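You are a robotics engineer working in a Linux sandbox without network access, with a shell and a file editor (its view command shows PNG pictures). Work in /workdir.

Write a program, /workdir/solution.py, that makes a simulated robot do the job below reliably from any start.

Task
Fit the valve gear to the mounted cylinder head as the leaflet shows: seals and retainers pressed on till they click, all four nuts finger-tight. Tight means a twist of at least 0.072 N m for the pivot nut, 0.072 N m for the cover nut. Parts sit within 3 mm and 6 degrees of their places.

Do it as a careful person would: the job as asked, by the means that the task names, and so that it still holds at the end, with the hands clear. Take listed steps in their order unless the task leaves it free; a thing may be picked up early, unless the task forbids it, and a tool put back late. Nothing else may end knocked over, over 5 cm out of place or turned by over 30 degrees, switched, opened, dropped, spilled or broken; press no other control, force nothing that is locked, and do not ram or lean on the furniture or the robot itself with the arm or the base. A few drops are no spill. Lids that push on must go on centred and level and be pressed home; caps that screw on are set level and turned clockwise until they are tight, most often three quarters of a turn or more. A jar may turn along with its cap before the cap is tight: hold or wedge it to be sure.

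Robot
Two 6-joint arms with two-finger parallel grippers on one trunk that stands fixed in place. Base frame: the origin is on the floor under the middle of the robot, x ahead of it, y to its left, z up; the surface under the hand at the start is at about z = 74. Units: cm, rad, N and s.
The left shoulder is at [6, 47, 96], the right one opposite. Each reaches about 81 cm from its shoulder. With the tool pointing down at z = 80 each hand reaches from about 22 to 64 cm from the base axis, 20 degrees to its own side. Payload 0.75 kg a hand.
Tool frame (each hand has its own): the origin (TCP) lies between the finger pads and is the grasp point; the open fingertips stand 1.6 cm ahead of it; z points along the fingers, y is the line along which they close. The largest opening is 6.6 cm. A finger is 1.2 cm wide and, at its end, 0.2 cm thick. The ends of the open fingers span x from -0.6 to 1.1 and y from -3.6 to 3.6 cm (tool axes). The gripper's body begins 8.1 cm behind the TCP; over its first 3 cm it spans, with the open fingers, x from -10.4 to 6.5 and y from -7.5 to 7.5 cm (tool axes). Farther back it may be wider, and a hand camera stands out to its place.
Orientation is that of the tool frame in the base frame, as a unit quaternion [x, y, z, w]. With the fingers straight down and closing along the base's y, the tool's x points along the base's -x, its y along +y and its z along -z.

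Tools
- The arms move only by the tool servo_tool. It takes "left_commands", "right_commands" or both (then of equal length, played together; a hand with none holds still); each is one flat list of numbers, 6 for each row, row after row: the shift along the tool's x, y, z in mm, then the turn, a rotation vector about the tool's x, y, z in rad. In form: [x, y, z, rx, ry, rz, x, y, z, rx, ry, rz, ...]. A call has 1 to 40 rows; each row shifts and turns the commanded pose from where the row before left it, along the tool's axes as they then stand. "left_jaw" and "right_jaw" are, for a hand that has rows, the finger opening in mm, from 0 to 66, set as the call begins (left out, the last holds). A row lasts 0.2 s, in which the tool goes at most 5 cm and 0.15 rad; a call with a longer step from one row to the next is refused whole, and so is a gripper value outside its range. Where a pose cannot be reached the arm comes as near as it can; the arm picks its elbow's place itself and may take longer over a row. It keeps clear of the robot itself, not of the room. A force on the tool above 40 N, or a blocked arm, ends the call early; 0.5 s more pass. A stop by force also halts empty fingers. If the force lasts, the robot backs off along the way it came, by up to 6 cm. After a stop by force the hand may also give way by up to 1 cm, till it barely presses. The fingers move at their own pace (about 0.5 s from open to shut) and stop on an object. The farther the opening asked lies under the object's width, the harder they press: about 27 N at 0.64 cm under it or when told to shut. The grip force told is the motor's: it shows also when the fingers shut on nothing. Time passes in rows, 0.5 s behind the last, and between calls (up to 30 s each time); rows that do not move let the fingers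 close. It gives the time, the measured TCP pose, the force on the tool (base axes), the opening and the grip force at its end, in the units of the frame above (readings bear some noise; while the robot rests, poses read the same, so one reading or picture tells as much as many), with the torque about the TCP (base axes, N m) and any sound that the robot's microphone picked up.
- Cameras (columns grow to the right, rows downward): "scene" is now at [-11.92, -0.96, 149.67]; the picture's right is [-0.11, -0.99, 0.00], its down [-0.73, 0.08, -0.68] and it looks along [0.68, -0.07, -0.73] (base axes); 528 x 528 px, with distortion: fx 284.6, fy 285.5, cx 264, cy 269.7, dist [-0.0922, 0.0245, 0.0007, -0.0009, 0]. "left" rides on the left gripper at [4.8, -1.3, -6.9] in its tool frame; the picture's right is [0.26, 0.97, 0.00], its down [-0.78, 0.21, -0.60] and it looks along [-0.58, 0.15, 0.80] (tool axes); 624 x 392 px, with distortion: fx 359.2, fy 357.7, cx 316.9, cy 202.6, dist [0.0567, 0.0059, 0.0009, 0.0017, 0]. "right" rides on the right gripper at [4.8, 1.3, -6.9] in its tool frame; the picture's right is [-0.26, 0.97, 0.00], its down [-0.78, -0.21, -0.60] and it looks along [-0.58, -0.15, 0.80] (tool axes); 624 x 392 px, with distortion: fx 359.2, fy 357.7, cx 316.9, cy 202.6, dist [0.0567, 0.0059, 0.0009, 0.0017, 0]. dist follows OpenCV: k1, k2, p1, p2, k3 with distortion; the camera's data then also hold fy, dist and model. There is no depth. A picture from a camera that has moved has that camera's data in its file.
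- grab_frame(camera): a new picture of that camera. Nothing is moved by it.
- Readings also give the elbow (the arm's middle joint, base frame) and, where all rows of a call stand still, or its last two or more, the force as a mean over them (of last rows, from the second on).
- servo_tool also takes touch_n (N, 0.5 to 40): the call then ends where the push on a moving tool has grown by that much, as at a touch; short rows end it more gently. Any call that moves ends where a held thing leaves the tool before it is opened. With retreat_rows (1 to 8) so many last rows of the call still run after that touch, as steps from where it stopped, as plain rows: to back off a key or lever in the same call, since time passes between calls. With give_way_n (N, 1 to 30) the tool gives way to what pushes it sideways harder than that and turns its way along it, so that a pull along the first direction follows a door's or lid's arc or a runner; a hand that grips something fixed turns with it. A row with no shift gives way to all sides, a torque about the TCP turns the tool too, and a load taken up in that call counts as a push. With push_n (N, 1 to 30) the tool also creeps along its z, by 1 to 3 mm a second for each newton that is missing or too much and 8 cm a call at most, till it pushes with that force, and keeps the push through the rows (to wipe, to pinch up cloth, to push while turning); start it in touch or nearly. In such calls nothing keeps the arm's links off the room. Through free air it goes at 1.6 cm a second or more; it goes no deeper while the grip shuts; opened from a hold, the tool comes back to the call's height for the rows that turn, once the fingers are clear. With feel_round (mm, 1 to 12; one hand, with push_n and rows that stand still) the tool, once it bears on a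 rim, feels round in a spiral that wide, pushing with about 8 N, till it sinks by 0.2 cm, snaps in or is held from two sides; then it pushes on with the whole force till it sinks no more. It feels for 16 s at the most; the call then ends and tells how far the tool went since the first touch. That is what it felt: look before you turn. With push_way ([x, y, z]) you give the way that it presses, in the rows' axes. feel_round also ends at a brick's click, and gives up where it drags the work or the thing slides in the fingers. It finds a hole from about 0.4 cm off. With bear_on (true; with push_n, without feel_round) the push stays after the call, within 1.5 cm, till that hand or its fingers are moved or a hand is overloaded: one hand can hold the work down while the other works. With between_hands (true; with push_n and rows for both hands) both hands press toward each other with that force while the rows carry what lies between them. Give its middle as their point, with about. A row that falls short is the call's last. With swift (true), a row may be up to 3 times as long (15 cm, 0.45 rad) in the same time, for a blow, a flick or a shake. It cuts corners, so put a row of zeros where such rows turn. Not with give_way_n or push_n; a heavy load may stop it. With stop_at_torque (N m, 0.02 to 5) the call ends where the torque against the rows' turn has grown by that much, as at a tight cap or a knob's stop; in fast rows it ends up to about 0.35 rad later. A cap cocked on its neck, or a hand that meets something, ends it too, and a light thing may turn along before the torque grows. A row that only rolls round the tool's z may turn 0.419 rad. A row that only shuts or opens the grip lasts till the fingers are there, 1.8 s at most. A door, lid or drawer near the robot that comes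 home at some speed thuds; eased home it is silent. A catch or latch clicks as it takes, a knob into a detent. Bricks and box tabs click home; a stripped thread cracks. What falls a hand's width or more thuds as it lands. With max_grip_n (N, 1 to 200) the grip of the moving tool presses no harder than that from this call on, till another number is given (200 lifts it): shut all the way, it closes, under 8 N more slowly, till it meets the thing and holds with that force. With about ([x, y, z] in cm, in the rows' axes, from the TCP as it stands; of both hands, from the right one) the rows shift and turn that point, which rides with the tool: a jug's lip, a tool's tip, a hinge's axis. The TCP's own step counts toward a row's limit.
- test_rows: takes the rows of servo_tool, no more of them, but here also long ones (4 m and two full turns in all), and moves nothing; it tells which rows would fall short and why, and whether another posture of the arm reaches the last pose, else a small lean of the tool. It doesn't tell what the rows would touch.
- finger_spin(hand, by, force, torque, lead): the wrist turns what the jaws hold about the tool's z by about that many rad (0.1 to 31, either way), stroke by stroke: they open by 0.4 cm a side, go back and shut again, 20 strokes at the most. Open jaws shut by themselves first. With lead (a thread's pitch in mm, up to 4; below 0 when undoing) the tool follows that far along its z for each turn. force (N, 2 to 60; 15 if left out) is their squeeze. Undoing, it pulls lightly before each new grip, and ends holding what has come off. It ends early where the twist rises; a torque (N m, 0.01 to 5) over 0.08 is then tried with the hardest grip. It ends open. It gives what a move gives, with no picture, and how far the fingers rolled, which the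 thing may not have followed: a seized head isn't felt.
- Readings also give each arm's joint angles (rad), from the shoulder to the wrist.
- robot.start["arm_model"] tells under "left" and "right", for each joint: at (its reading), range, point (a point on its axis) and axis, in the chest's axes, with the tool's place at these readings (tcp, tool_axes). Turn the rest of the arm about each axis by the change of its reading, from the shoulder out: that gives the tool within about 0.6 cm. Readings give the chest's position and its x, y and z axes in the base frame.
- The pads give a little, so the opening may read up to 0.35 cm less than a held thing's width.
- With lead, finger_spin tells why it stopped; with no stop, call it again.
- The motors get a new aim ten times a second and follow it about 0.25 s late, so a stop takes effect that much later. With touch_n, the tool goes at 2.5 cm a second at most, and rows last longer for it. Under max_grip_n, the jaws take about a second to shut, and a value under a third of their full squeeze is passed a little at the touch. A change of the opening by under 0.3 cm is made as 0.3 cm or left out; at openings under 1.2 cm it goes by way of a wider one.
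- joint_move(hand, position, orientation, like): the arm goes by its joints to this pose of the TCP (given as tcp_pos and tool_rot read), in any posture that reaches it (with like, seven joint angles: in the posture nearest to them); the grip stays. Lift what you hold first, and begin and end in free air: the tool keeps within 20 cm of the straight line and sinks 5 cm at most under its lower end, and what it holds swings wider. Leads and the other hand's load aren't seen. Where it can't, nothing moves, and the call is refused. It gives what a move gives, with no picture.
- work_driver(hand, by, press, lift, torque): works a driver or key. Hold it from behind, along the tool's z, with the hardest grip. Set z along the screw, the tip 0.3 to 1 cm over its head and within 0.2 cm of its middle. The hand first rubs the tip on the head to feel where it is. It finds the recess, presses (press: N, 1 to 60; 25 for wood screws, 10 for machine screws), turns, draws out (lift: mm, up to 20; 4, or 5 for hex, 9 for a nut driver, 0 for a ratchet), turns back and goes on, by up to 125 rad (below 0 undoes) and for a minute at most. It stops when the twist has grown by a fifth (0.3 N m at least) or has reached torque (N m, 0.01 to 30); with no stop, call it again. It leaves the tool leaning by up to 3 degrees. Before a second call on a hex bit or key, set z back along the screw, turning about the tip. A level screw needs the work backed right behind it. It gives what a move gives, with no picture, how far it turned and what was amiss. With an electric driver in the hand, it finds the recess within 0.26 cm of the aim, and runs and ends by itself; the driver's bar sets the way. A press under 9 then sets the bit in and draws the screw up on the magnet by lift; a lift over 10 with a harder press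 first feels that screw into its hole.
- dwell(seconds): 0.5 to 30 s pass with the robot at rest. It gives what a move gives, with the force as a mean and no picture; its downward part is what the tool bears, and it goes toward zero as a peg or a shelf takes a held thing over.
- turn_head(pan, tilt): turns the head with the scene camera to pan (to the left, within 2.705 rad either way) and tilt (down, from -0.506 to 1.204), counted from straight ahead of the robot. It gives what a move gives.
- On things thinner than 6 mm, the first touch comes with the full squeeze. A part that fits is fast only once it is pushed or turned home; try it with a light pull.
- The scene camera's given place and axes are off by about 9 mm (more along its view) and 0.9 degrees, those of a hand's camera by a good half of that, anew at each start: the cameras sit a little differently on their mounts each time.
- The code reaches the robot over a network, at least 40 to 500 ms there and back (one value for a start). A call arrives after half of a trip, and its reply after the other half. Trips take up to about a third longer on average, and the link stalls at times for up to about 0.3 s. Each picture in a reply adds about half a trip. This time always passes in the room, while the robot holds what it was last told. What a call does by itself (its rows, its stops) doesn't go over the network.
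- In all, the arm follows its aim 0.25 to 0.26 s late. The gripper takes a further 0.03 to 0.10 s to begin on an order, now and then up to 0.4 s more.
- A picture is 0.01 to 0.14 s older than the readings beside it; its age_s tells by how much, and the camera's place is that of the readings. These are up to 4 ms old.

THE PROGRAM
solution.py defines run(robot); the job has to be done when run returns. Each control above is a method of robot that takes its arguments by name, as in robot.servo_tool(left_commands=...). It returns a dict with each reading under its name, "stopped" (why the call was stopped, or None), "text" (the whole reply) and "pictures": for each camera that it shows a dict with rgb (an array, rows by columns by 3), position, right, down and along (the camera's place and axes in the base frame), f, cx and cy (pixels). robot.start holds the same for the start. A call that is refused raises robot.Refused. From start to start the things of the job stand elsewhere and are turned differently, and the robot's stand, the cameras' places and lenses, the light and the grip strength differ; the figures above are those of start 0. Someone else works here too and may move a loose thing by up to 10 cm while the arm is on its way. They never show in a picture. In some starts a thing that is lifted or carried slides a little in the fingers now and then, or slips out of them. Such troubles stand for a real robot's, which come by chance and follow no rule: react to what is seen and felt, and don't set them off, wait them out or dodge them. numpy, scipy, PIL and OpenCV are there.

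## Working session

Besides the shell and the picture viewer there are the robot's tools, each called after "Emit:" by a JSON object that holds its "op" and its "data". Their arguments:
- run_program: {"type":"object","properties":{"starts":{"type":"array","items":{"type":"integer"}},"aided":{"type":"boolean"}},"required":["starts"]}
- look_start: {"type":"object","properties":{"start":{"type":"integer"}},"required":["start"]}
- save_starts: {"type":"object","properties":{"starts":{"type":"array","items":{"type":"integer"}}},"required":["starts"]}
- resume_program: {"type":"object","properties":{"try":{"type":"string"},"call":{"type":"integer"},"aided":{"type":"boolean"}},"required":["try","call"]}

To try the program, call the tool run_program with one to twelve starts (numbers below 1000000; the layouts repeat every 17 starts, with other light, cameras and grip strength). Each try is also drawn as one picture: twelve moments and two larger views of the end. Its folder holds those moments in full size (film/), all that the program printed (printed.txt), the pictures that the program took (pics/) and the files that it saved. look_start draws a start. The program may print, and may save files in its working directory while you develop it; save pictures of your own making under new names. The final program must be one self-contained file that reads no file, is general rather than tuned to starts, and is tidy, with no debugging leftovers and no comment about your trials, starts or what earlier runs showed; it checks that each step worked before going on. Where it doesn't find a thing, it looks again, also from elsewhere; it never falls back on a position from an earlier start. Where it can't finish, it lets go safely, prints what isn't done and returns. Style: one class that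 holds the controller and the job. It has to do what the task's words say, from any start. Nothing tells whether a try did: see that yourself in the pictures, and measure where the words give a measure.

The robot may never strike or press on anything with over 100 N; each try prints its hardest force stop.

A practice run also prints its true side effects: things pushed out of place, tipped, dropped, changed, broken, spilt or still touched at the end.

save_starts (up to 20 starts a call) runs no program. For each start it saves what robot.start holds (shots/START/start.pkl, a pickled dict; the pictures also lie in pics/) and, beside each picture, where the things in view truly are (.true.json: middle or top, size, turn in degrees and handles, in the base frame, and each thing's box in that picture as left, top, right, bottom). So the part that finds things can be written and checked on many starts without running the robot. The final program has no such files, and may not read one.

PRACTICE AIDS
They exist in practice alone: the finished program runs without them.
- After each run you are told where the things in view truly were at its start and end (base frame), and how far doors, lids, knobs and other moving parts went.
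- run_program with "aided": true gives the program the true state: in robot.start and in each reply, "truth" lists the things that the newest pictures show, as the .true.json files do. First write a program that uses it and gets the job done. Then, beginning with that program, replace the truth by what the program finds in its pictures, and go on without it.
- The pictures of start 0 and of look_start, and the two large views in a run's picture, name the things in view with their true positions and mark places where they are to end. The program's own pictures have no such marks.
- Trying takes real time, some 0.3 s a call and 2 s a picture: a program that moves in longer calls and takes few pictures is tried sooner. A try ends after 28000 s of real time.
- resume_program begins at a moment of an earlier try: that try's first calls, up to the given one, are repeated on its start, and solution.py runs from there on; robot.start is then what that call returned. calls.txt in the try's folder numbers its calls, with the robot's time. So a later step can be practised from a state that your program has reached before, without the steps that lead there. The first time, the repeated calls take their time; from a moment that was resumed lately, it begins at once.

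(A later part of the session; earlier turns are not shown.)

```bash
cd /workdir && cat src/e_drive.py src/f_see.py
```

```text
# ----------------------------------------------------------------------------- the job

# A joint trails its command by bias + way * play + load * sag + way * |load| * drag (degrees, N m).
LAG = np.array([[0, 0.14, 0, 0], [0, 0.45, -0.13, 0.06], [0, 0.42, -0.05, 0], [0, 0.15, -0.6, 0], [0, 0.2, -0.3, 0],
                [0, 0.12, 0, 0]]) * DEG
LAG_SPREAD = np.array([[0.1, 0.05, 0, 0], [0.4, 0.25, 0.04, 0.03], [0.3, 0.2, 0.06, 0.02], [0.15, 0.05, 0.3, 0],
                       [0.2, 0.08, 0.3, 0], [0.2, 0.05, 0, 0]]) * DEG
LAG_NOISE = np.array([0.06, 0.1, 0.13, 0.12, 0.13, 0.14]) * DEG
GIVE = np.array([0.33, 0.33, 0.3, 0.6, 0.55, 1.0]) * DEG

# What the readings miss: six joint offsets, three joints' bending, the base's place, the hand's seat.
ERROR_SPREAD = np.r_[np.array([1.2, 1.2, 1.5, 4, 4, 5, 0.05, 0.1, 0.3]) * DEG, [0.15] * 3, [0.08] * 3, [0.3 * DEG] * 3]
BENDING = [1, 2, 4]


class Trouble(Exception):
    pass


class ValveGearJob:
    """Drives both arms by their cameras and fits the valve gear, part by part."""

    def __init__(self, robot):
        self.robot, self.reply, self.sounds = robot, robot.start, []
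        self.forms = part_forms()
        self.clouds = {name: cloud_of(form) for name, form in self.forms.items()}
        self.things, self.sightings, self.head = [], [], None
        self.arms = [self.new_arm(name, 18 * k) for k, name in enumerate(("left", "right"))]
        self.belief = np.diag(np.tile(ERROR_SPREAD, 2) ** 2)
        self.take_in(robot.start)

    def new_arm(self, name, first):
        start = self.robot.start
        links = links_of(start["arm_model"][name], np.array(start["chest position"]))
        mount = inv(self.read_pose(start, name)) @ view_of(start["pictures"][name]).read
        return Record(name=name, links=links, side=np.sign(links.shoulder[1]), mount=mount, error=np.zeros(18),
                      slots=np.arange(first, first + 18), lag=LAG.copy(), lag_cover=[np.diag(s ** 2) for s in LAG_SPREAD],
                      aim=None, way=np.zeros(6), synced=False, holds=None, parked=False)

    # ------------------------------------------------------------------------ readings

    @staticmethod
    def read_pose(reply, name):
        return pose(reply[name + "_tcp_pos"], axes=Rotation.from_quat(reply[name + "_tool_rot"]).as_matrix())

    def call(self, control, **arguments):
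        reply = getattr(self.robot, control)(**arguments)
        self.take_in(reply)
        return reply

    def take_in(self, reply):
        self.reply = reply
        self.sounds += [word for word in ("click", "thud", "crack") if word in reply["text"]]
        weights = np.repeat([100, 700], 3)
        for arm in self.arms:
            q = np.array(reply[arm.name + "_joint angles"])[JOINTS] * arm.links.signs
            miss = step_between(forward(arm.links, q), self.read_pose(reply, arm.name)) * weights
            rates = jacobian_of(arm.links, q) * weights[:, None]
            arm.q = q + np.linalg.solve(rates.T @ rates + np.eye(6) * 1500 ** 2, rates.T @ miss)
            arm.opening, arm.squeeze = reply[arm.name + "_grip_width"], reply[arm.name + "_finger_force"]
            arm.force = np.array(reply.get(arm.name + "_mean force", reply[arm.name + "_contact_force"]))

    # ------------------------------------------------------------- where the hands truly are

    @staticmethod
    def joint_error(arm, q):
        error = arm.error[:6].copy()
        error[BENDING] += arm.error[6:9] * weight_on(arm.links, q)[BENDING]
        return error

    def tool(self, arm, q=None):
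        q = arm.q if q is None else q
        place = shifted(forward(arm.links, q + self.joint_error(arm, q)), arm.error[9:12])
        return place @ nudged(np.eye(4), arm.error[12:])

    def joints_for(self, arm, tool):
        """The joint readings at which the tool truly has this pose, or None if there are none."""
        q = inverse(arm.links, shifted(tool @ inv(nudged(np.eye(4), arm.error[12:])), -arm.error[9:12]))
        if q is not None:
            q = wrap(q - self.joint_error(arm, q - arm.error[:6]))
            if np.all((q > arm.links.limits[:, 0] + 0.02) & (q < arm.links.limits[:, 1] - 0.02)) and q[2] > 0.33:
                return q
        return None

    def error_rates(self, arm, q, point):
        """How a pose seen at this point moves with each of the arm's errors."""
        tool, points, axes = forward(arm.links, q + self.joint_error(arm, q), True)
        joints = np.vstack([np.cross(axes, point - points).T, axes.T])
        return np.c_[joints, (joints * weight_on(arm.links, q))[:, BENDING], np.eye(6)[:, :3],
                     carried_to(point, tool[:3, 3]) @ np.kron(np.eye(2), tool[:3, :3])]

    # ------------------------------------------------------------------------- motion

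    @staticmethod
    def lag_terms(arm, q, way):
        load = weight_on(arm.links, q)
        return np.c_[np.ones(6), way, load, way * np.abs(load)]

    def lag_at(self, arm, q, way):
        return np.sum(arm.lag * self.lag_terms(arm, q, way), 1)

    def learn_lag(self, arm, distance):
        """After a move through free air, updates how far each joint trails its command."""
        terms = self.lag_terms(arm, arm.q, arm.way)
        for j, cover in enumerate(arm.lag_cover):
            cover[0, 0] += (LAG_NOISE[j] * (0.25 + 0.04 * min(distance, 25))) ** 2
            if abs(arm.way[j]) > 0.95:
                gain = cover @ terms[j] / (terms[j] @ cover @ terms[j] + LAG_NOISE[j] ** 2)
                arm.lag[j] += gain * np.clip(arm.aim[j] - arm.q[j] - arm.lag[j] @ terms[j], -1.5 * DEG, 1.5 * DEG)
                cover -= np.outer(gain, terms[j] @ cover)
        arm.lag[:, 1] = arm.lag[:, 1].clip(0.3 * LAG[:, 1], 2.5 * LAG[:, 1])

    def sync(self, arm, q=None):
        """Commands the arm by an absolute pose, so that its command is known exactly again."""
        q = arm.q + self.lag_at(arm, arm.q, np.zeros(6)) if q is None else q
        place = forward(arm.links, q)
        self.call("joint_move", hand=arm.name, position=place[:3, 3].tolist(),
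                  orientation=Rotation.from_matrix(place[:3, :3]).as_quat().tolist(),
                  like=np.insert(q * arm.links.signs, 2, 0).tolist())
        arm.aim, arm.synced = q, True

    def send(self, arm, aims, opening=None, **options):
        """Plays joint commands, a row each; tells whether they ran through."""
        rows, here = [], forward(arm.links, arm.aim)
        for aim in aims:
            start, goal = here, forward(arm.links, aim)
            step = step_between(start, goal)
            count = int(max(norm(step[:3]) / 4.8, norm(step[3:]) / 0.145)) + 1
            for k in range(count):
                there = nudged(start, step * (k + 1) / count)
                rows.append([*(inv(here) @ there)[:3, 3] * 10, *turn_vector(inv(here) @ there)])
                here = there
        if opening is not None:
            options[arm.name + "_jaw"] = float(np.clip(opening * 10, 0, 66))
        arm.aim, arm.parked = aims[-1], False
        for first in range(0, len(rows), 40):
            reply = self.call("servo_tool", **{arm.name + "_commands": np.ravel(rows[first:first + 40]).tolist()}, **options)
            if reply["stopped"] or "commanded pose" in reply["text"]:
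                arm.aim, arm.synced = arm.q.copy(), False
                for cover, noise in zip(arm.lag_cover, LAG_NOISE):
                    cover[0, 0] += (4 * noise) ** 2
                return False
        return True

    def glide(self, arm, path, speed=4.0, free=True, push=None, **options):
        """Moves through joint waypoints, leading each joint by its lag; speed is in cm a row."""
        path = np.array([arm.q, *path])
        poses = [forward(arm.links, q) for q in path]
        steps = np.array([step_between(a, b) for a, b in zip(poses, poses[1:])])
        lengths = np.max([np.linalg.norm(steps[:, :3], axis=1), np.linalg.norm(steps[:, 3:], axis=1) * 28,
                          np.abs(np.diff(path, axis=0)).max(1) * 24], 0)
        marks = np.r_[0, np.cumsum(lengths + 1e-9)]
        count = int(marks[-1] / speed + (2.5 if marks[-1] > 2 * speed else 1.0))
        pace = np.minimum(np.minimum(np.arange(count) + 0.6, count - np.arange(count) - 0.4), 2)
        middle, edge = self.lag_at(arm, arm.q, np.zeros(6)), self.lag_at(arm, arm.q, np.ones(6))
        way, last, aims = ((arm.aim - arm.q - middle) / (edge - middle)).clip(-1, 1), arm.q, []
        for mark in np.cumsum(pace) / pace.sum() * marks[-1]:
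            q = np.array([np.interp(mark, marks, column) for column in path.T])
            way, last = (way + (q - last) / (0.2 * LAG_NOISE)).clip(-1, 1), q
            aims.append(q + self.lag_at(arm, q, way))
            if push is not None:
                aims[-1] += GIVE * (jacobian_of(arm.links, q)[:3].T @ push) / 100
        arm.way = way
        done = self.send(arm, aims, **options)
        if done and free and push is None:
            self.learn_lag(arm, marks[-1])
        return done

    def line(self, arm, goals, start=None):
        """Joint waypoints along straight lines through the tool poses, or None if they leave the reach."""
        here, path = self.tool(arm) if start is None else start, []
        for goal in goals:
            step = step_between(here, goal)
            count = int(max(norm(step[:3]) / 1.0, norm(step[3:]) / 0.1)) + 1
            path += [self.joints_for(arm, blend(here, goal, (k + 1) / count)) for k in range(count)]
            here = goal
        if any(q is None for q in path) or np.abs(np.diff([path[0], *path], axis=0)).max() > 0.8:
            return None
        return path

    def slide(self, arm, *goals, speed=1.5, **options):
        path = self.line(arm, goals)
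        if path is None:
            raise Trouble("a pose is out of reach")
        return self.glide(arm, path, speed, **options)

    def settle(self, arm, goal, across=0.04, height=0.1, point=(0, 0, 1.4), turned=0.6 * DEG, tries=6):
        """Corrects the tool till a point that rides with it lies where the goal has it."""
        for _ in range(tries):
            here = self.tool(arm)
            miss = apply(goal, point) - apply(here, point)
            if norm(miss[:2]) < across and abs(miss[2]) < height and norm(step_between(here, goal)[3:]) < turned:
                return True
            self.slide(arm, goal, speed=0.6)
        return False

    def grip(self, arm, opening, rows=3, **options):
        return self.send(arm, [arm.aim] * rows, opening, **options)

    # ------------------------------------------------------------------------- seeing

    def look(self, arm):
        view = view_of(self.robot.grab_frame(camera=arm.name)["pictures"][arm.name])
        view.arm, view.q, view.opening = arm, arm.q.copy(), arm.opening
        view.held = [(fingers_form(round(arm.opening, 2)), inv(arm.mount))]
        view.pose = self.tool(arm) @ arm.mount
        return view

    def find_mount(self, arm, views):
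        """Finds the camera's place on the hand from the fingertips' outlines."""
        info, pull = np.diag(1 / np.repeat([0.5, 0.5 * DEG], 3) ** 2), np.zeros(6)
        for view in views:
            seen = Record(**{**vars(view), "pose": arm.mount, "held": []})
            form, spread = fingers_form(round(view.opening, 2)), np.repeat([0.5, 0.6 * DEG], 3)
            starts = sweep(seen, form, [pose([0, 0, z]) for z in np.linspace(-0.9, 0.9, 7)], 60, keep=6)
            best = max((fit(seen, form, np.eye(4), spread, start=start) for start in starts), key=lambda f: f.score)
            if best.score > 0.35:
                info, pull = info + best.info, pull + best.info @ step_between(np.eye(4), best.measured)
        if not pull.any():
            raise Trouble(f"the {arm.name} camera does not show its fingers")
        arm.mount = inv(nudged(np.eye(4), np.linalg.solve(info, pull))) @ arm.mount
        for view in views:
            view.held = [(view.held[0][0], inv(arm.mount))]
            view.pose = self.tool(arm, view.q) @ arm.mount

    def new_thing(self, name, place, doubt=2.0):
        """A thing that stands on the table about here."""
        loose = name == "gasket"
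        turned = 1e-3 if PERIOD[name] == 0 else 0.15
        spread = np.array([doubt, doubt, 0.4 if loose else 0.01, *[0.08 if loose else 0.001] * 2, turned])
        return Record(name=name, form=self.forms[name], pose=place, rest=place, spread=spread, slots=None, seat=None,
                      misses=0)

    def sight_noise(self, view, thing):
        """What the arm's play and a picture's blur add to a sighting, as a covariance."""
        eye, point = view.pose[:3, 3], thing.pose[:3, 3]
        rates = carried_to(point, self.tool(view.arm, view.q)[:3, 3]) * np.repeat([0.035, 0.1 * DEG], 3)
        ray, pixel = point - eye, norm(point - eye) / (view.f * thing.form.radius)
        depth = np.r_[ray * 0.5 * pixel, 0, 0, 0]
        return rates @ rates.T + np.outer(depth, depth) + np.diag(np.repeat([0, pixel], 3) ** 2)

    def doubt_of(self, view, thing):
        """The covariance of the pose at which this view should show the thing."""
        rates = self.error_rates(view.arm, view.q, thing.pose[:3, 3])
        if thing.slots is None:
            cover = rates @ self.belief[np.ix_(view.arm.slots, view.arm.slots)] @ rates.T + np.diag(thing.spread ** 2)
        else:
            slots, rates = np.r_[view.arm.slots, thing.slots], np.c_[rates, -np.eye(6)]
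            cover = rates @ self.belief[np.ix_(slots, slots)] @ rates.T
        return 2 * (cover + self.sight_noise(view, thing))

    def blockers(self, view, thing):
        """The things that may stand between the camera and this one."""
        eye, middle = view.pose[:3, 3], apply(thing.pose, thing.form.centre)
        out = []
        for other in self.things:
            to = apply(other.pose, other.form.centre) - eye
            along = np.clip(to @ unit(middle - eye), 0, norm(middle - eye))
            if other is not thing and norm(to - unit(middle - eye) * along) < other.form.radius + thing.form.radius:
                out.append((other.form, other.pose))
        return out

    def search(self, view, thing, cover, yaws=(0.0,)):
        """The best fit of a thing's shape within its doubt."""
        ray = apply(thing.pose, thing.form.centre) - view.pose[:3, 3]
        flat, size = np.eye(3) - np.outer(unit(ray), unit(ray)), thing.form.radius * view.f / norm(ray)
        across = math.sqrt(np.linalg.eigvalsh(flat @ cover[:3, :3] @ flat)[-1]) * view.f / norm(ray)
        depth = math.sqrt(unit(ray) @ cover[:3, :3] @ unit(ray))
        others, starts = self.blockers(view, thing), [thing.pose]
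        if across > 4 or len(yaws) > 1:
            shares = (0, -0.8, 0.8, -1.6, 1.6) if depth / norm(ray) * size > 2.5 else (0,)
            places = [nudged(thing.pose, np.r_[unit(ray) * depth * share, 0, 0, yaw]) for share in shares for yaw in yaws]
            starts = sweep(view, thing.form, places, min(2.5 * across + 4, 110), others, keep=4 + len(yaws) // 3)
        fits = [fit(view, thing.form, nudged(thing.pose, np.r_[np.zeros(5), yaw_of(start @ inv(thing.pose)) * (len(yaws) > 1)]),
                    cover, others, reach=min(8.0, 3 + 2 * across), start=start) for start in starts]
        return max(fits, key=lambda f: f.score * min(f.length, 12) / 12 - 0.004 * f.surprise ** 2)

    def sight(self, view, thing, least=0.42, yaws=(0.0,)):
        """Looks for a thing where it is believed to be; a sighting corrects it and the arm's errors."""
        view.pose = self.tool(view.arm, view.q) @ view.arm.mount
        found = self.search(view, thing, self.doubt_of(view, thing), yaws)
        if found.score < least or found.length < 8 or found.surprise > 5:
            return None
        self.record(view, thing, found)
        return found

    def record(self, view, thing, found):
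        noise = self.sight_noise(view, thing) + np.diag([0, 0, 0, 0, 0, PERIOD[thing.name] == 0]) + np.eye(6) * 1e-9
        weight = found.info - found.info @ np.linalg.solve(found.info + np.linalg.inv(noise), found.info)
        if thing.slots is None:
            thing.pose = thing.rest = pose([*found.pose[:2, 3], thing.rest[2, 3]], yaw_of(found.pose))
            thing.spread = np.r_[5, 5, thing.spread[2:]]
        relative = inv(view.pose) @ found.pose
        self.sightings.append(Record(arm=view.arm, q=view.q, thing=thing, weight=weight,
                                     relative=inv(view.pose) @ found.measured))
        self.calibrate()
        view.pose = self.tool(view.arm, view.q) @ view.arm.mount
        found.pose = view.pose @ relative

    def calibrate(self):
        """Solves for the arms' errors and the things' poses that explain all sightings best."""
        things = list({id(s.thing): s.thing for s in self.sightings}.values())
        for k, thing in enumerate(things):
            thing.slots = np.arange(6) + 36 + 6 * k
        stiffness = 1 / np.concatenate([ERROR_SPREAD, ERROR_SPREAD] + [thing.spread for thing in things]) ** 2
        for _ in range(6):
            info = np.diag(stiffness)
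            pull = -stiffness * np.concatenate([arm.error for arm in self.arms]
                                               + [step_between(thing.rest, thing.pose) for thing in things])
            for s in self.sightings:
                seen = self.tool(s.arm, s.q) @ s.arm.mount @ s.relative
                miss = step_between(s.thing.pose, seen)
                miss[5] = wrap(miss[5], PERIOD[s.thing.name] or 1e-3)
                slots, rates = np.r_[s.arm.slots, s.thing.slots], np.c_[self.error_rates(s.arm, s.q, seen[:3, 3]), -np.eye(6)]
                s.misfit = math.sqrt(max(miss @ s.weight @ miss, 0))
                weighted = rates.T @ s.weight * min(1, 4 / (s.misfit + 1e-9))
                info[np.ix_(slots, slots)] += weighted @ rates
                pull[slots] -= weighted @ miss
            self.belief = np.linalg.inv(info)
            step = self.belief @ pull
            for arm in self.arms:
                arm.error = arm.error + step[arm.slots]
            for thing in things:
                thing.pose = nudged(thing.pose, step[thing.slots])
            if step @ info @ step < 1:
                break
```

```bash
cd /workdir && cat src/g_plan.py src/h_act.py
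```

```text
    # ----------------------------------------------------------------------- planning

    def clearance(self, tool, opening, skip=None, load=None, limit=1.5):
        """How far the hand, and a (shape, pose in the hand) that it carries, keep from the things and the table."""
        hand = fingers_form(round(min(opening, 6.6), 1), True)
        body = apply(tool, hand.corners[48:])[:, 2].min() - TABLE - 0.6
        gap = min(limit, body)
        for form, place in [(hand, tool)] + ([(load[0], tool @ load[1])] if load else []):
            back, middle = inv(place), apply(place, form.centre)
            low = apply(place, form.corners)[:, 2].min()
            for thing in self.things:
                centre = apply(thing.pose, thing.form.centre)
                if thing is not skip and norm(centre - middle) < form.radius + thing.form.radius + limit:
                    cloud = self.clouds[thing.name]
                    cloud = cloud[cloud[:, 2] > low - thing.pose[2, 3] - limit - 1]
                    gap = gap_to(form, apply(back @ thing.pose, cloud), gap)
        return gap

    def strain(self, arm, tool):
        """How ill a pose suits the arm; infinite out of reach."""
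        q = self.joints_for(arm, tool)
        if q is None or q[2] < 0.42 or q[4] < 0.2 or abs(q[5]) > 2.98 or tool[0, 3] > self.head.pose[0, 3] + 17:
            return math.inf
        return (3 * (max(0.8 - q[2], 0) / 0.4) ** 2 + max(0.55 - q[4], 0) * 3 + max(abs(q[5]) - 2.8, 0) * 5
                + 0.3 * abs(q[3]))

    def holds_of(self, name):
        """All the ways to hold a part, each with the tool's pose in the part's frame."""
        holds = []
        for (x, y, z, heading, width, cost), tilt, over in itertools.product(grips_of(name), np.arange(0, 51, 5) * DEG, (0, 1)):
            z = z if name == "gasket" else max(z, 0.56 * math.sin(tilt) + (0.2 if name == "cover nut" else 0.1))
            slant = abs(tilt - 30 * DEG) if over else tilt + 30 * DEG
            holds.append(Record(place=hand_pose([x, y, z], heading, tilt, over), width=width, tilt=tilt, over=over,
                                cost=cost + tilt + 4 * max(tilt - 35 * DEG, 0), slant=(slant / (30 * DEG)) ** 2))
        return holds

    @staticmethod
    def turns_of(place, period):
        """The poses in which a thing of this symmetry looks as it does at the place."""
        step = period or 10 * DEG
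        return [place @ pose(yaw=step * k) for k in range(round(2 * math.pi / step))]

    def stand_off(self, arm, tool, skip):
        """A pose behind and above a grasp from which the camera sees the thing, or None."""
        for back, up in ((5, 2), (4, 4), (6, 0.5), (2, 6), (3, 1.5)):
            place = shifted(tool, up * UP - back * tool[:3, 2])
            if self.strain(arm, place) < math.inf and all(
                    self.clearance(blend(shifted(tool, 1.2 * UP), place, share), 2.5 + share, skip) > 0.4 for share in (1, 0.5)):
                return place
        return None

    def reach_cost(self, arm, hold, place, thing):
        """The cost of taking or leaving a thing at this pose on the table."""
        tool = place @ hold.place
        was, thing.pose = thing.pose, place
        own = self.clearance(tool, hold.width + 0.7, limit=0.3)
        thing.pose = was
        if own < 0.12:
            return math.inf
        gap = min(self.clearance(shifted(tool, up * UP), hold.width + 0.9, thing) for up in (0, 1.2))
        if gap < 0.15 or self.stand_off(arm, tool, thing) is None:
            return math.inf
        return 1.5 * max(1.2 - gap, 0) ** 2 + 3 * (0.3 - own)

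    def depth_for(self, hold, place, spot, thing):
        """How low the hand can take a part toward its seat, and the hand's least clearance on the way."""
        lowest, least = math.inf, 0.6
        for z in np.linspace(spot.entry + 1, spot.place[2, 3], int((spot.entry + 1 - spot.place[2, 3]) / 0.6) + 2):
            gap = self.clearance(shifted(place, (z - spot.place[2, 3]) * UP) @ hold.place, hold.width + 0.4, thing, limit=0.6)
            if gap < 0.14:
                break
            lowest, least = z, min(least, gap)
        return lowest, least

    def seat_cost(self, hold, place, spot, thing):
        lowest, least = self.depth_for(hold, place, spot, thing)
        if lowest > max(spot.entry - 1.2, spot.place[2, 3] + 0.01):
            return math.inf
        return 0.6 * (lowest - spot.place[2, 3]) + 2 * (0.6 - least)

    def choices(self, arm, hold, places, rises):
        """Rows of (strain, pose) for the poses that the arm reaches with this hold, also raised; the best first."""
        rows = []
        for place in places:
            cost = self.strain(arm, place @ hold.place)
            for rise in rises:
                if cost < math.inf:
                    cost = max(cost, 0.6 * self.strain(arm, shifted(place, rise * UP) @ hold.place))
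            if cost < math.inf:
                rows.append((cost, place))
        return sorted(rows, key=lambda row: row[0])

    @staticmethod
    def cheapest(rows, extra, bound=math.inf):
        """The row of (cost, pose) that is best once a further, slowly reckoned cost is added."""
        best = (bound, None)
        for cost, place in rows:
            if cost >= best[0] - 0.05:
                break
            best = min(best, (cost + extra(place), place), key=lambda row: row[0])
        return best if best[1] is not None else (math.inf, None)

    def plan_carry(self, thing, spot):
        """How to take a thing on toward its seat: straight there, or first to a better place on the table."""
        starts = self.turns_of(thing.pose, PERIOD[thing.name])
        ends = self.turns_of(self.head.pose @ spot.place, spot.period)
        lift = 3.6 if thing.name == "rod" else 2.0
        ways = [Record(arm=arm, hold=hold, taking=self.choices(arm, hold, starts, [lift]), take=None, fit=None,
                       fitting=self.choices(arm, hold, ends, [spot.entry + 1.2 - spot.place[2, 3]]))
                for arm in self.arms for hold in self.holds_of(thing.name)]
        fine = 1.0 if thing.form.radius < 4 or thing.name == "rod" else 0.3

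        def take(way):
            way.take = way.take or self.cheapest(way.taking, lambda at: self.reach_cost(way.arm, way.hold, at, thing))
            return way.take[0] + way.hold.cost

        def fitted(way):
            way.fit = way.fit or self.cheapest(way.fitting, lambda at: self.seat_cost(way.hold, at, spot, thing))
            return way.fit[0] + fine * way.hold.slant

        def ranked(rough, exact, count):
            rows = []
            for way in sorted(ways, key=rough):
                if rough(way) == math.inf or (len(rows) >= count and rough(way) > rows[count - 1][0]):
                    break
                rows = sorted(rows + [(exact(way), way)], key=lambda row: row[0])
            return [row for row in rows[:count] if row[0] < math.inf]

        def first(rows):
            return rows[0][0] if rows else math.inf

        plan = None
        for cost, way in ranked(lambda w: first(w.taking) + first(w.fitting) + w.hold.cost + fine * w.hold.slant,
                                lambda w: take(w) + fitted(w), 1):
            plan = Record(cost=cost, arm=way.arm, hold=way.hold, start=way.take[1], end=way.fit[1], final=True)
        if plan and plan.cost < 4.5:
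            return plan
        takers = ranked(lambda w: first(w.taking) + w.hold.cost, take, 14)
        fitters = ranked(lambda w: first(w.fitting) + w.hold.cost + fine * w.hold.slant, lambda w: fitted(w) + w.hold.cost, 10)
        return self.plan_stop(thing, takers, fitters, plan) if takers and fitters else plan

    def plan_stop(self, thing, takers, fitters, plan):
        """Improves on a plan, if it can, by setting the thing down where a better hold can take it over."""
        rows = []
        for place in self.free_places(thing):
            for yaw in np.arange(0, PERIOD[thing.name] or 1e-3, 15 * DEG):
                turns = self.turns_of(pose(place, yaw), PERIOD[thing.name] or 20 * DEG)
                legs = [sorted([(cost + strain, way, at) for cost, way in ways
                                for strain, at in self.choices(way.arm, way.hold, turns, [])[:3]], key=lambda leg: leg[0])
                        for ways in (takers, fitters)]
                if all(legs):
                    rows.append((legs[0][0][0] + legs[1][0][0] + 2.5, legs))
        for rough, legs in sorted(rows, key=lambda row: row[0])[:40]:
            if plan and rough > plan.cost - 0.3:
                break
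            best = [self.cheapest([(leg[0], leg) for leg in side[:6]],
                                  lambda leg: self.reach_cost(leg[1].arm, leg[1].hold, leg[2], thing)) for side in legs]
            cost = best[0][0] + best[1][0] + 2.5
            if cost < (plan.cost if plan else math.inf):
                _, way, end = best[0][1]
                plan = Record(cost=cost, arm=way.arm, hold=way.hold, start=way.take[1], end=end, final=False)
        return plan

    def free_places(self, thing, count=7):
        """Places on the table before the head with the most room round them, for both arms to reach."""
        rows, chosen = [], []
        for x, y in itertools.product(self.head.pose[0, 3] - np.arange(9, 19.1, 1.5), np.arange(-26, 26.1, 2)):
            place = np.array([x, y, TABLE])
            room = min(np.linalg.norm((apply(other.pose, self.clouds[other.name][::7]) - place)[:, :2], axis=1).min()
                       for other in self.things if other is not thing) - thing.form.radius
            if room > 1.0 and x - thing.form.radius > self.head.pose[0, 3] - 23:
                rows.append((min(room, 4.0) - 0.06 * abs(y), place))
        for _, place in sorted(rows, key=lambda row: -row[0]):
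            if len(chosen) < count and all(norm(place - other) > 5 for other in chosen):
                chosen.append(place)
        return chosen

    def travel(self, arm, goal, opening=None):
        """Takes the hand to a pose through free air, over whatever stands between."""
        for other in self.arms:
            if other is not arm and not other.parked:
                self.park(other)
        end = self.joints_for(arm, goal)
        if end is None:
            raise Trouble("a pose is out of reach")
        self.swing(arm, end, opening)

    def swing(self, arm, end, opening=None):
        held = arm.holds
        skip, load = (held.thing, (held.thing.form, held.place)) if held else (None, None)
        width = max(arm.opening, opening or 0)

        def gap(q):
            return self.clearance(self.tool(arm, q), width, skip, load, 2.0)

        def raised(q, height):
            tool = self.tool(arm, q)
            rise = max(height - tool[2, 3], 0) / norm((tool[:3, 3] - arm.links.shoulder)[:2])
            return q - [0, min(rise, 0.5), 0, 0, -0.5 * min(rise, 0.5, arm.links.limits[4, 1] - 0.1 - q[4]), 0]

        far = norm(self.tool(arm, end)[:3, 3] - self.tool(arm)[:3, 3]) > 8 or np.abs(end - arm.q).max() > 0.5
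        hang = held.thing.form.radius if held else 0
        needs, best = (gap(arm.q), gap(end)), (-math.inf, None)
        for height in TABLE + np.array([9 + hang if far else 0, 13, 17, 21, 25, 30, 35]):
            path = [arm.q, raised(arm.q, height), raised(end, height), end]
            counts = [int(np.abs(b - a).max() / 0.03) + 1 for a, b in zip(path, path[1:])]
            samples = np.vstack([np.linspace(a, b, n + 1)[1:] for a, b, n in zip(path, path[1:], counts)])
            worst = math.inf
            for q in samples[np.random.default_rng(0).permutation(len(samples))]:
                need = min(1.5, *(0.7 * have + 12 * np.abs(q - at).max() for have, at in zip(needs, (arm.q, end))))
                worst = min(worst, gap(q) - need)
                if worst < min(best[0], 0):
                    break
            best = max(best, (worst, samples), key=lambda row: row[0])
            if worst >= 0:
                break
        if not arm.synced and needs[0] > 1.9:
            self.sync(arm)
        if not self.glide(arm, best[1], 4.0 if far else 2.0, opening=opening):
            raise Trouble("the arm was stopped on its way")

    def park(self, arm):
        self.swing(arm, self.joints_for(arm, pose([27, 44 * arm.side, 108], axes=tool_axes(0, 0, 0))))
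        arm.parked = True

    # ---------------------------------------------------------------- taking and leaving

    def aim_at(self, arm, point, distance, heading, tilt, over):
        """The tool's pose at which its camera has the point at this distance, just past the fingertips."""
        axes = tool_axes(heading, tilt, over)
        way = axes @ arm.mount[:3, :3] @ unit(np.array([0, 0.12, 1]))
        return pose(point - way * distance - axes @ arm.mount[:3, 3], axes=axes)

    def widest(self, tool, width, thing):
        """The widest useful opening that keeps the fingers off the neighbours."""
        spares = (2.4, 1.8, 1.3)
        return width + next((spare for spare in spares if self.clearance(tool, width + spare, thing) > 0.6), 0.9)

    def pick(self, thing, plan):
        """Closes in on a thing by sight, takes it and lifts it; tells whether it is in the hand."""
        arm, hold = plan.arm, plan.hold

        def grasp():
            off = yaw_of(inv(thing.pose) @ plan.start)
            return thing.pose @ pose(yaw=off - wrap(off, PERIOD[thing.name] or 1e-6)) @ hold.place

        planned = grasp()
        self.travel(arm, self.stand_off(arm, planned, thing), max(hold.width + 2, 3.5))
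        if not self.sight(self.look(arm), thing):
            return "missing"
        moved = step_between(planned, grasp())
        if norm(moved[:3]) > 0.8 or norm(moved[3:]) > 6 * DEG:
            return "moved"
        self.slide(arm, shifted(grasp(), 1.3 * UP), opening=self.widest(grasp(), hold.width, thing))
        if not self.sight(self.look(arm), thing):
            self.back_off(arm)
            return "missing"
        self.slide(arm, shifted(grasp(), 0.4 * UP), speed=0.6)
        self.settle(arm, grasp(), across=0.08, height=0.06, turned=0.8 * DEG)
        self.grip(arm, 0, 5, max_grip_n=SQUEEZE.get(thing.name, 200))
        self.note("gripped", thing.name, arm.opening, arm.squeeze)
        if abs(arm.opening - hold.width) > 0.4:
            self.grip(arm, hold.width + 0.9)
            self.back_off(arm)
            return "missed"
        tool, tip = self.tool(arm), pose([0, 0, 1.4])
        slip = np.kron(np.eye(2), tool[:3, :3].T) @ step_between(tool @ tip, grasp() @ tip) * [1, 0, 1, 0, 1, 0]
        arm.holds = Record(thing=thing, hold=hold, place=nudged(tip, slip) @ inv(tip) @ inv(hold.place))
        self.things.remove(thing)
        self.slide(arm, shifted(tool, (3.4 if thing.name == "rod" else 1.8) * UP), speed=0.7, free=False)
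        return "held"

    def back_off(self, arm, rise=1.5, opening=None):
        """Draws the empty hand up and back from where it worked."""
        tool, best = self.tool(arm), (-math.inf, None)
        for up, back in ((rise + 1, 3), (rise + 3, 0), (1, rise + 3), (rise + 1, 1), (0, rise + 2), (1, 1)):
            goal = shifted(tool, up * UP - back * tool[:3, 2])
            path = self.line(arm, [goal])
            if path is not None:
                room = min(self.clearance(blend(tool, goal, share), arm.opening, limit=0.6) for share in (0.2, 0.4, 0.7, 1))
                best = max(best, (room + 0.01 * (up + back), path), key=lambda row: row[0])
        self.glide(arm, best[1], 1.2, free=False, opening=opening)

    def in_hand(self, view):
        """Finds how the held thing lies between the fingers; tells whether the picture shows it."""
        held = view.arm.holds
        tool, scale = self.tool(view.arm, view.q), held.thing.form.radius
        held.thing.pose = tool @ held.place
        carry = carried_to(held.thing.pose[:3, 3], apply(tool, [0, 0, 1.4]))
        fits = []
        for wide in (1, 4):
            spread = np.r_[np.array([0.1 * wide, 0.03, 0.1 * wide]), np.array([0.5, 1.5 * wide, 0.5]) * DEG * min(scale, 2)]
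            fits.append(self.search(view, held.thing, carry @ spread_along(tool, spread) @ carry.T))
            if fits[0].score > 0.6 and fits[0].surprise < 3:
                break
        found = fits[-1] if fits[-1].score > fits[0].score + 0.08 else fits[0]
        if found.score < 0.35:
            return None
        held.place = inv(tool) @ found.pose
        return found

    def sight_head(self, view):
        """The head's pose as this view shows it, past the thing in the hand."""
        held = view.arm.holds
        if held:
            view.held = [view.held[0], (held.thing.form, inv(view.arm.mount) @ held.place)]
        found = self.sight(view, self.head, 0.3)
        view.held = view.held[:1]
        return found.pose if found else self.head.pose

    def lead_on(self, arm, spot, end):
        """Lowers the held part onto what leads it to its seat; gives the head's pose as seen from there."""
        held = arm.holds
        turned = inv(self.head.pose) @ end
        head = self.head.pose

        def goal(z, aside=(0, 0)):
            return head @ shifted(turned, [*aside, z - turned[2, 3]]) @ inv(held.place)

        def height():
            return (inv(head) @ self.tool(arm) @ held.place)[2, 3]

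        self.travel(arm, goal(spot.entry + 1.3))
        for attempt in range(12):
            for _ in range(1 if attempt else 2):
                view = self.look(arm)
                if not self.in_hand(view):
                    raise Trouble("lost")
                head = self.sight_head(view)
                self.slide(arm, goal(spot.entry + (0.3 if attempt or _ else 0.7)), speed=0.6)
            aside = level(attempt * 2.4)[:2] * 0.055 * math.sqrt(max(attempt - 1, 0))
            self.settle(arm, goal(spot.entry + 0.2, aside), across=0.035, height=0.12, point=held.place[:3, 3])
            self.slide(arm, goal(spot.entry - 0.1, aside), speed=0.3, free=False)
            self.state(arm, head, turned, "touch")
            self.slide(arm, goal(spot.entry - 0.5, aside), speed=0.3, free=False)
            self.state(arm, head, turned, "enter")
            if height() < spot.entry - 0.27:
                return head, goal, height
            self.slide(arm, goal(spot.entry + 0.6), speed=0.6, free=False)
        raise Trouble("does not go on")
```

```bash
cd /workdir && cat dev/devjob.py dev/exp1.py dev/plantest.py dev/common.py; head -c 7000 runs/008_start0/printed.txt
```

```text
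import sys,time,os; sys.path.insert(0,'/workdir/dev')
from common import *
load(globals(),['a_geom.py','b_view.py','c_parts.py','d_arm.py'])
exec(compile(''.join(open('/workdir/src/'+f).read() for f in sorted(os.listdir('/workdir/src')) if f[0]>='e' and f.endswith('.py')),'job','exec'))
NAME={'stem seal':'seal','valve spring':'spring','spring retainer':'retainer','guide plate':'plate','push rod':'rod','rocker arm':'rocker','pivot nut':'pivot nut','cork gasket':'gasket','rocker cover':'cover','cover nut':'cover nut'}
def from_truth(t):
    n=NAME[t['name']]; yaw=(t['yaw']+90)*DEG; c=np.array(t['centre']); z=t['foot_top_z'][0]
    if n=='plate': c=c-level(yaw)*1.11
    if n=='gasket': z=c[2]-.1
    if n in('pivot nut','cover nut'): yaw=t['yaw']*DEG
    return n,pose([c[0],c[1],z],yaw)
class Dev(ValveGearJob):
    npic=0; ncall=0; truth=()
    def note(s,*a): print('%.0f #%d'%(s.reply['clock'],s.ncall),*[np.round(x,2) if isinstance(x,(float,np.ndarray)) else x for x in a],flush=True)
    def call(s,control,**kw):
        s.ncall+=1; r=super().call(control,**kw)
        extra=[l for l in r['text'].split('\n') if not l.startswith(('left_','right_','chest','head pan','clock','right joints','left joints','stops so far'))]
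        if extra: s.note('  !!',control,extra)
        return r
    def state(s,arm,head,turned,tag):
        P=inv(head)@s.tool(arm)@arm.holds.place; s.note('   ',tag,'off mm',(P[:2,3]-turned[:2,3])*10,'z',P[2,3],'F',arm.force,'w',arm.opening)
    def look(s,arm):
        s.ncall+=1; r=s.robot.grab_frame(camera=arm.name); s.truth=r.get('truth') or s.truth
        keep=s.robot; s.robot=Record(grab_frame=lambda camera:r); v=super().look(arm); s.robot=keep
        s.npic+=1; v.id=s.npic; v.marks=[]; v.label=''; s.dump(v)
        pickle.dump(dict(picture=r['pictures'][arm.name],hand=arm.name,q=v.q,opening=v.opening,pose=v.pose,mount=arm.mount,truth=r.get('truth'),holds=arm.holds and (arm.holds.thing.name,arm.holds.place),things=[(t.name,t.pose) for t in s.things]),open('v%03d.pkl'%v.id,'wb'))
        return v
    def dump(s,v): cv2.imwrite('v%03d.jpg'%v.id,draw(v,v.marks,2,label='%d %s'%(v.id,v.label),gamma=.8),[1,90])
    def search(s,view,thing,cover,*a,**k):
        f=super().search(view,thing,cover,*a,**k); d=step_between(thing.pose,f.pose)
        if hasattr(view,'id'):
            view.marks.append(outline(view,thing.form,f.pose,s.blockers(view,thing)).pixels); view.label+=' %s %.2f'%(thing.name,f.score); s.dump(view)
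            s.note('  v%d'%view.id,thing.name,'score %.2f len %d sur %.1f'%(f.score,f.length,f.surprise),'mm',(d[:3]*10).round(1),'deg',np.degrees(d[3:]).round(1))
        return f
    def true(s,*names):
        for t in s.truth:
            if t['name'] in NAME and NAME[t['name']] in names and norm(np.array(t['centre'][:2])-s.head.pose[:2,3])<9: s.note('  TRUE',t['name'],np.array(t['centre'])-s.head0,t['yaw'],t['tilt'],np.array(t['foot_top_z'])-74)
    def aided_setup(s):
        T={str(t['centre']):t for t in s.robot.start['truth'] if t['name'] in NAME}
        for arm in s.arms: s.sync(arm,arm.q)
        rods=[t['centre'] for t in T.values() if t['name']=='push rod']; c=np.mean(rods,0); c[2]=74
        if len(rods)==1: c[1]=round((c[1]-22-2)/5)*5+24
        s.head0=c+[9.5,-22,0]; s.head=s.new_thing('head',pose(s.head0),1.0); s.things=[s.head,s.new_thing('stand',pose(c),.5)]
        for arm in s.arms:
            s.park(arm)
        for arm in s.arms:
            views=[]; rad=bearing(s.head0-arm.links.shoulder)
            for dist,dh,tilt,over in((34,0,10,0),(26,-.5,38,1),(22,.6,35,1),(24,.5,15,0)):
                for extra in range(0,40,4):
                    goal=s.aim_at(arm,s.head0+9*UP,dist+extra*(1-over)*.5,rad+dh*arm.side,(tilt+extra)*DEG,over)
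                    if s.strain(arm,goal)<3: break
                else: continue
                s.travel(arm,goal,6.6 if len(views)!=1 else 4.5); v=s.look(arm); views.append(v)
                T.update({str(t['centre']):t for t in s.truth if t['name'] in NAME})
            s.find_mount(arm,views)
            for v in views: s.sight(v,s.head)
            s.note(arm.name,'mount',arm.mount[:3,3],'err',np.degrees(arm.error[:9]),arm.error[9:15],'head',s.head.pose[:3,3]-s.head0,np.degrees(yaw_of(s.head.pose)))
        s.things+=[s.new_thing(*from_truth(t),.7) for t in T.values()]
        s.note([t.name for t in s.things])
    def choose(s,spot):
        c=[t for t in s.things if t.name==spot.name and t.seat is None]
        return max(c,key=lambda t:t.pose[1,3]*np.sign(spot.place[1,3]))
    def show_plan(s,p,thing):
        hd=lambda P:round(np.degrees(bearing((P@p.hold.place)[:3,0]*(1 if p.hold.over else -1))))
        s.note('PLAN',thing.name,thing.pose[:2,3],'%s t%d %s c%.1f at%s h%d>%d'%(p.arm.name,round(p.hold.tilt/DEG),'AB'[p.hold.over],p.cost,apply(p.hold.place,[0,0,1.6])[:2].round(1),hd(p.start),hd(p.end)),'' if p.final else 'STAGE %s'%p.end[:2,3])
exec(open('/workdir/dev/devjob.py').read())
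def run(robot):
    J=Dev(robot); J.aided_setup()
    for step in assembly()[:1]:
        for spot in step:
            thing=J.choose(spot)
            for i in range(3):
                plan=J.plan_carry(thing,spot); J.show_plan(plan,thing); arm=plan.arm
                r=J.pick(thing,plan); J.note(r)
                if r=='held': break
            head,goal,height=J.lead_on(arm,spot,plan.end); turned=inv(J.head.pose)@plan.end
            for z in np.arange(spot.entry-1.2,spot.place[2,3]-.5,-.6):
                J.slide(arm,goal(z),speed=.4,free=False); J.state(arm,head,turned,'down %.1f'%z)
            J.look(arm); J.true('seal')
            for f in(4,8,12,16,20,25):
                J.glide(arm,[arm.q],push=-f*UP); J.grip(arm,None); J.state(arm,head,turned,'push %d'%f)
                if 'click' in J.sounds: break
            J.sounds.clear(); J.glide(arm,[arm.q],push=0*UP); J.grip(arm,1.8); J.look(arm); J.true('seal')
            thing.pose=J.head.pose@spot.place; thing.seat=spot; J.things.append(thing); arm.holds=None
            J.back_off(arm,3); J.look(arm); J.true('seal')
import sys,time,re; sys.path.insert(0,'/workdir/dev')
from common import *
load(globals(),['a_geom.py','b_view.py','c_parts.py','d_arm.py'])
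exec(''.join(open('/workdir/src/'+f).read() for f in['e_drive.py','f_see.py','g_plan.py']))
NAME={'stem seal':'seal','valve spring':'spring','spring retainer':'retainer','guide plate':'plate','push rod':'rod','rocker arm':'rocker','pivot nut':'pivot nut','cork gasket':'gasket','rocker cover':'cover','cover nut':'cover nut'}
def from_truth(t):
    n=NAME[t['name']]; yaw=(t['yaw']+90)*DEG; c=np.array(t['centre']); z=t['foot_top_z'][0]
    if n=='plate': c=c-level(yaw)*1.11
    if n=='gasket': z=c[2]-.1
    if n in('pivot nut','cover nut'): yaw=t['yaw']*DEG+(0 if n=='cover nut' else 0)
    return n,pose([c[0],c[1],z],yaw)
def truth_of(k):
    seen=[]
    for f in glob.glob(f'/workdir/shots/{k}/pics/*.true.json'):
        d=json.load(open(f)); d=d if isinstance(d,list) else d.get('things',d)
        for t in d:
            if t['name'] in NAME and not any(s['centre']==t['centre'] for s in seen): seen.append(t)
    return seen
def setup(k):
    J=ValveGearJob(Record(start=pickle.load(open(f'/workdir/shots/{k}/start.pkl','rb'))))
    T=[from_truth(t) for t in truth_of(k)]; rods=[p[:3,3] for n,p in T if n=='rod']; c=np.mean(rods,0); c[2]=74
    if len(rods)==1: c[1]=round((c[1]-22-2)/5)*5+24
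    J.head=J.new_thing('head',pose(c+[9.5,-22,0])); J.things=[J.head,J.new_thing('stand',pose(c))]+[J.new_thing(n,p) for n,p in T]
    return J
if __name__=='__main__':
  for k in map(int,sys.argv[1:]):
    J=setup(k); print('== layout',k,J.head.pose[:2,3])
    for step in assembly():
        for spot in step:
            c=[t for t in J.things if t.name==spot.name and t.seat is None]
            if not c: t=J.new_thing(spot.name,J.head.pose@spot.place); t.seat=spot; J.things.append(t); continue
            thing=max(c,key=lambda t:t.pose[1,3]*np.sign(spot.place[1,3])); out=''; t0=time.time()
            for leg in range(3):
                p=J.plan_carry(thing,spot)
                if p is None: out+=' NONE at %s'%thing.pose[:2,3]; break
                hd=lambda P:round(np.degrees(bearing((P@p.hold.place)[:3,0]*(1 if p.hold.over else -1))))
                out+=' [%s t%d %s c%.1f at%s h%d>%d'%(p.arm.name[0],round(p.hold.tilt/DEG),'AB'[p.hold.over],p.cost,apply(p.hold.place,[0,0,1.6])[:2].round(1),hd(p.start),hd(p.end))
                if p.final: out+=' drop %.1f]'%(J.depth_for(p.hold,p.end,spot,thing)[0]-spot.place[2,3]); break
                out+=' STAGE]'; thing.pose=p.end
            thing.pose=J.head.pose@spot.place; thing.seat=spot
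            print('  %-9s %4.1fs'%(spot.name,time.time()-t0),out)
import sys,glob,pickle,json
import numpy as np
np.set_printoptions(precision=2,suppress=True,linewidth=200)
def load(g,files):
    for f in files: exec(compile(open('/workdir/src/'+f).read(),'/workdir/src/'+f,'exec'),g)
def shots_of(run): return pickle.load(open(glob.glob(f'/workdir/runs/{run}*')[0]+'/log.pkl','rb'))
def tile(ims,cols,out):
    import cv2
    H=max(i.shape[0] for i in ims);W=max(i.shape[1] for i in ims)
    ims=[cv2.copyMakeBorder(i,0,H-i.shape[0],0,W-i.shape[1],0) for i in ims]
    while len(ims)%cols: ims.append(ims[0]*0)
    cv2.imwrite(out,np.vstack([np.hstack(ims[i:i+cols]) for i in range(0,len(ims),cols)]))
def draw(view,pix,sc=2,box=None,label='',gamma=1):
    import cv2
    if box is None: box=(0,0,*view.size)
    x0,y0,x1,y1=[int(v) for v in box]; x0=max(x0,0);y0=max(y0,0)
    im=((view.rgb[y0:y1,x0:x1,::-1]/255)**gamma*255).astype(np.uint8); im=cv2.resize(im,None,fx=sc,fy=sc,interpolation=cv2.INTER_CUBIC)
    cols=[(0,0,255),(0,200,0),(255,0,0),(255,0,255),(0,200,255)]
    for k,P in enumerate(pix):
        for u,v in P:
            a,b=int(round((u-x0+.5)*sc-.5)),int(round((v-y0+.5)*sc-.5))
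            if 0<=a<im.shape[1]-1 and 0<=b<im.shape[0]-1: im[b:b+(2 if sc>2.5 else 1),a:a+(2 if sc>2.5 else 1)]=cols[k%5]
    cv2.putText(im,label,(4,14),0,.45,(0,255,255),1)
    return im
32 #12   v1 head score 0.73 len 642 sur 0.8 mm [ 14.1 -12.6  11.5] deg [-3.4 -0.5  6.6]
32 #12   v2 head score 0.74 len 831 sur 1.9 mm [-22.4  -3.1  -4.6] deg [ 1.3  2.5 -1. ]
32 #12   v3 head score 0.74 len 915 sur 0.4 mm [-0.5 -0.8 -0.6] deg [-0.3  0.  -0.3]
32 #12   v4 head score 0.74 len 845 sur 1.5 mm [ 1.1 -1.5  0.7] deg [-0.1  0.5 -0.5]
32 #12 left mount [ 4.36 -1.38 -7.06] err [ 0.16  0.05 -0.01  0.03  2.75  5.93 -0.   -0.01 -0.03] [ 0.   -0.   -0.03  0.14  0.    0.04] head [-0.65  0.16  0.  ] 0.74
64 #21   v5 head score 0.78 len 628 sur 0.9 mm [25.7  9.5 11.6] deg [-0.  -3.6  0.7]
64 #21   v6 head score 0.77 len 735 sur 1.8 mm [-1.6 -8.9 -5.5] deg [-1.5 -0.8 -0.1]
64 #21   v7 head score 0.79 len 921 sur 0.8 mm [-0.4 -0.3 -0.3] deg [-0.4  0.2 -0.3]
64 #21   v8 head score 0.77 len 887 sur 1.5 mm [1.5 1.1 1. ] deg [-0.2  0.5  0.1]
64 #21 right mount [ 4.87  1.07 -7.16] err [-0.93 -0.38  0.29  3.42  2.14  0.11  0.   -0.   -0.  ] [ 0.01 -0.06 -0.06  0.14 -0.02  0.06] head [-0.84  0.24  0.  ] 0.27
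64 #21 ['head', 'stand', 'spring', 'rod', 'rocker', 'spring', 'rod', 'rocker', 'plate', 'gasket', 'cover', 'seal', 'retainer', 'retainer', 'pivot nut', 'pivot nut', 'cover nut', 'cover nut', 'seal']
64 #21 PLAN seal [36.9 26.8] left t15 B c1.3 at[0. 0.] h-177>0 
76 #24   v9 seal score 0.89 len 41 sur 1.4 mm [-8.9  2.7 -0.8] deg [ 5.2  0.2 -0.3]
76 #24 moved
76 #24 PLAN seal [36.01 27.05] left t15 B c1.3 at[0. 0.] h-167>0 
79 #26   v10 seal score 0.88 len 40 sur 1.2 mm [ 0.1  0.1 -2. ] deg [ 5.2 -1.5 -0.1]
82 #28   v11 seal score 0.91 len 47 sur 1.1 mm [ 0.7 -0.  -0.1] deg [ 1.8 -2.2  0.4]
88 #32 gripped seal 1.17 26.6
90 #33 held
97 #35   v12 seal score 0.78 len 40 sur 1.6 mm [-0.2 -0.2 -0.2] deg [-0.2  1.7 -0. ]
97 #35   v12 head score 0.69 len 611 sur 0.6 mm [ 0.  -0.1  0.4] deg [ 0.1 -0.   0.2]
99 #37   v13 seal score 0.79 len 40 sur 0.7 mm [-0.1 -0.   0.1] deg [-0.2  0.6  0. ]
99 #37   v13 head score 0.69 len 602 sur 0.7 mm [-0.2 -0.4 -0.1] deg [ 0.  -0.   0.2]
102 #39     touch off mm [-0.75  0.21] z 12.39 F [ 4.8 -7.2 -0.9] w 1.17
103 #40     enter off mm [-0.55  0.29] z 11.56 F [-0.2 -0.1  1.5] w 1.17
105 #41     down 11.1 off mm [0.33 0.56] z 10.9 F [-0.1 -1.   1.8] w 1.17
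106 #42     down 10.5 off mm [-0.31 -0.07] z 10.41 F [-0.1  1.9  2.1] w 1.17
107 #43     down 9.9 off mm [-0.23  0.15] z 9.82 F [ 0.  -1.3  2.1] w 1.17
108 #44     down 9.3 off mm [-0.11  0.17] z 9.21 F [ 2.9 -4.1  3.3] w 1.17
110 #45     down 8.7 off mm [ 0.18 -0.57] z 8.81 F [ 1.8 -1.7  9.6] w 1.17
111 #46   !! servo_tool ['heard: snap']
111 #46     down 8.1 off mm [ 0.5  -0.36] z 8.69 F [-3.  -0.1 16.3] w 1.21
111 #47   TRUE stem seal [-2.2  2.2  9.4] -179.0 0 [8.9 9.8]
114 #49     push 4 off mm [ 0.41 -0.24] z 8.69 F [-3.28  2.49 12.03] w 1.21
116 #51     push 8 off mm [ 0.47 -0.23] z 8.68 F [-0.32 -2.36 18.42] w 1.21
119 #53     push 12 off mm [ 0.45 -0.21] z 8.66 F [ 3.91 -9.79 24.38] w 1.21
122 #55     push 16 off mm [ 0.28 -0.14] z 8.52 F [ 3.02 -7.31 24.79] w 1.21
124 #57     push 20 off mm [-0.18 -0.06] z 8.23 F [ 3.98 -7.77 29.74] w 1.25
125 #58   !! servo_tool ['stopped in row 1 (left hand): the force on the tool passed its limit at 44 N (the readings are from after the stop); the commanded pose is now the measured one']
127 #59     push 25 off mm [-0.2  -0.24] z 8.31 F [-3.01  5.2   1.03] w 1.21
130 #62   TRUE stem seal [-2.2  2.2  9.4] -178.0 0 [8.9 9.8]
133 #64   TRUE stem seal [-2.2  2.2  9.4] -178.0 0 [8.9 9.8]
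133 #64 PLAN seal [24.3 15.7] left t20 B c1.2 at[0. 0.] h124>-40 
140 #67   v17 seal score 0.79 len 41 sur 1.4 mm [-8.4  2.1 -6. ] deg [1.2 3.  0.1]
140 #67 moved
140 #67 PLAN seal [23.44 15.87] left t20 B c1.2 at[0. 0.] h114>-40 
144 #69   v18 seal score 0.80 len 41 sur 1.4 mm [ 0.7  1.1 -4.9] deg [ 2.9 -2.   0. ]
147 #71   v19 seal score 0.85 len 48 sur 0.9 mm [-0.3  0.2 -1.4] deg [-1.  -1.3  0.2]
153 #75 gripped seal 1.17 27.2
154 #76 held
161 #78   v20 seal score 0.77 len 40 sur 1.6 mm [ 0.5 -0.4 -0.5] deg [ 0.7  1.2 -0. ]
161 #78   v20 head score 0.76 len 485 sur 0.8 mm [-0.1  0.4  0.8] deg [-0.1  0.   0. ]
163 #80   v21 seal score 0.79 len 39 sur 0.6 mm [-0.  0. -0.] deg [0.1 0.4 0. ]
163 #80   v21 head score 0.71 len 423 sur 0.6 mm [-0.1  0.4 -0.3] deg [-0.   0.   0.1]
172 #88     touch off mm [-0.46  0.92] z 11.97 F [-1.3  1.3  2.6] w 1.17
174 #89     enter off mm [-0.21  1.01] z 11.74 F [-3.7  6.4  0.3] w 1.17
175 #90     down 11.1 off mm [-0.14  0.9 ] z 11.02 F [ 1.5 -1.5  1.6] w 1.17
176 #91     down 10.5 off mm [0.4  0.63] z 10.65 F [ 1.1 -2.2  2.4] w 1.17
177 #92     down 9.9 off mm [0.02 0.54] z 9.98 F [ 1.  -1.2  2. ] w 1.17
179 #93     down 9.3 off mm [ 0.56 -0.06] z 9.76 F [-3.4  5.2  4.6] w 1.17
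181 #94     down 8.7 off mm [0.44 0.04] z 8.9 F [-1.3  1.6 10.1] w 1.17
182 #95     down 8.1 off mm [0.41 0.16] z 8.91 F [-9.4 11.8  5.8] w 1.17
182 #96   TRUE stem seal [-2.2 -2.2  9.5] -160.0 2 [9.  9.9]
185 #98     push 4 off mm [0.32 0.49] z 8.91 F [-4.31  6.22  6.71] w 1.17
186 #99   !! servo_tool ['heard: snap']
188 #100     push 8 off mm [0.62 0.46] z 8.78 F [-0.59  0.22 11.28] w 1.17
191 #102     push 12 off mm [0.59 0.55] z 8.76 F [ 0.64 -1.36 15.9 ] w 1.17
193 #104     push 16 off mm [-0.69  1.33] z 8.31 F [  6.74 -12.17  24.6 ] w 1.21
196 #106     push 20 off mm [-0.57  1.25] z 8.28 F [  8.9  -15.61  34.89] w 1.21
197 #107   !! servo_tool ['stopped in row 1 (left hand): the force on the tool passed its limit at 42 N (the readings are from after the stop); the commanded pose is now the measured one']
198 #108     push 25 off mm [-0.71  1.47] z 8.36 F [-3.23  4.86  2.08] w 1.21
201 #111   TRUE stem seal [-2.2 -2.2  9.4] -159.0 0 [8.9 9.8]
204 #113   TRUE stem seal [-2.2 -2.2  9.4] -159.0 0 [8.9 9.8]
```

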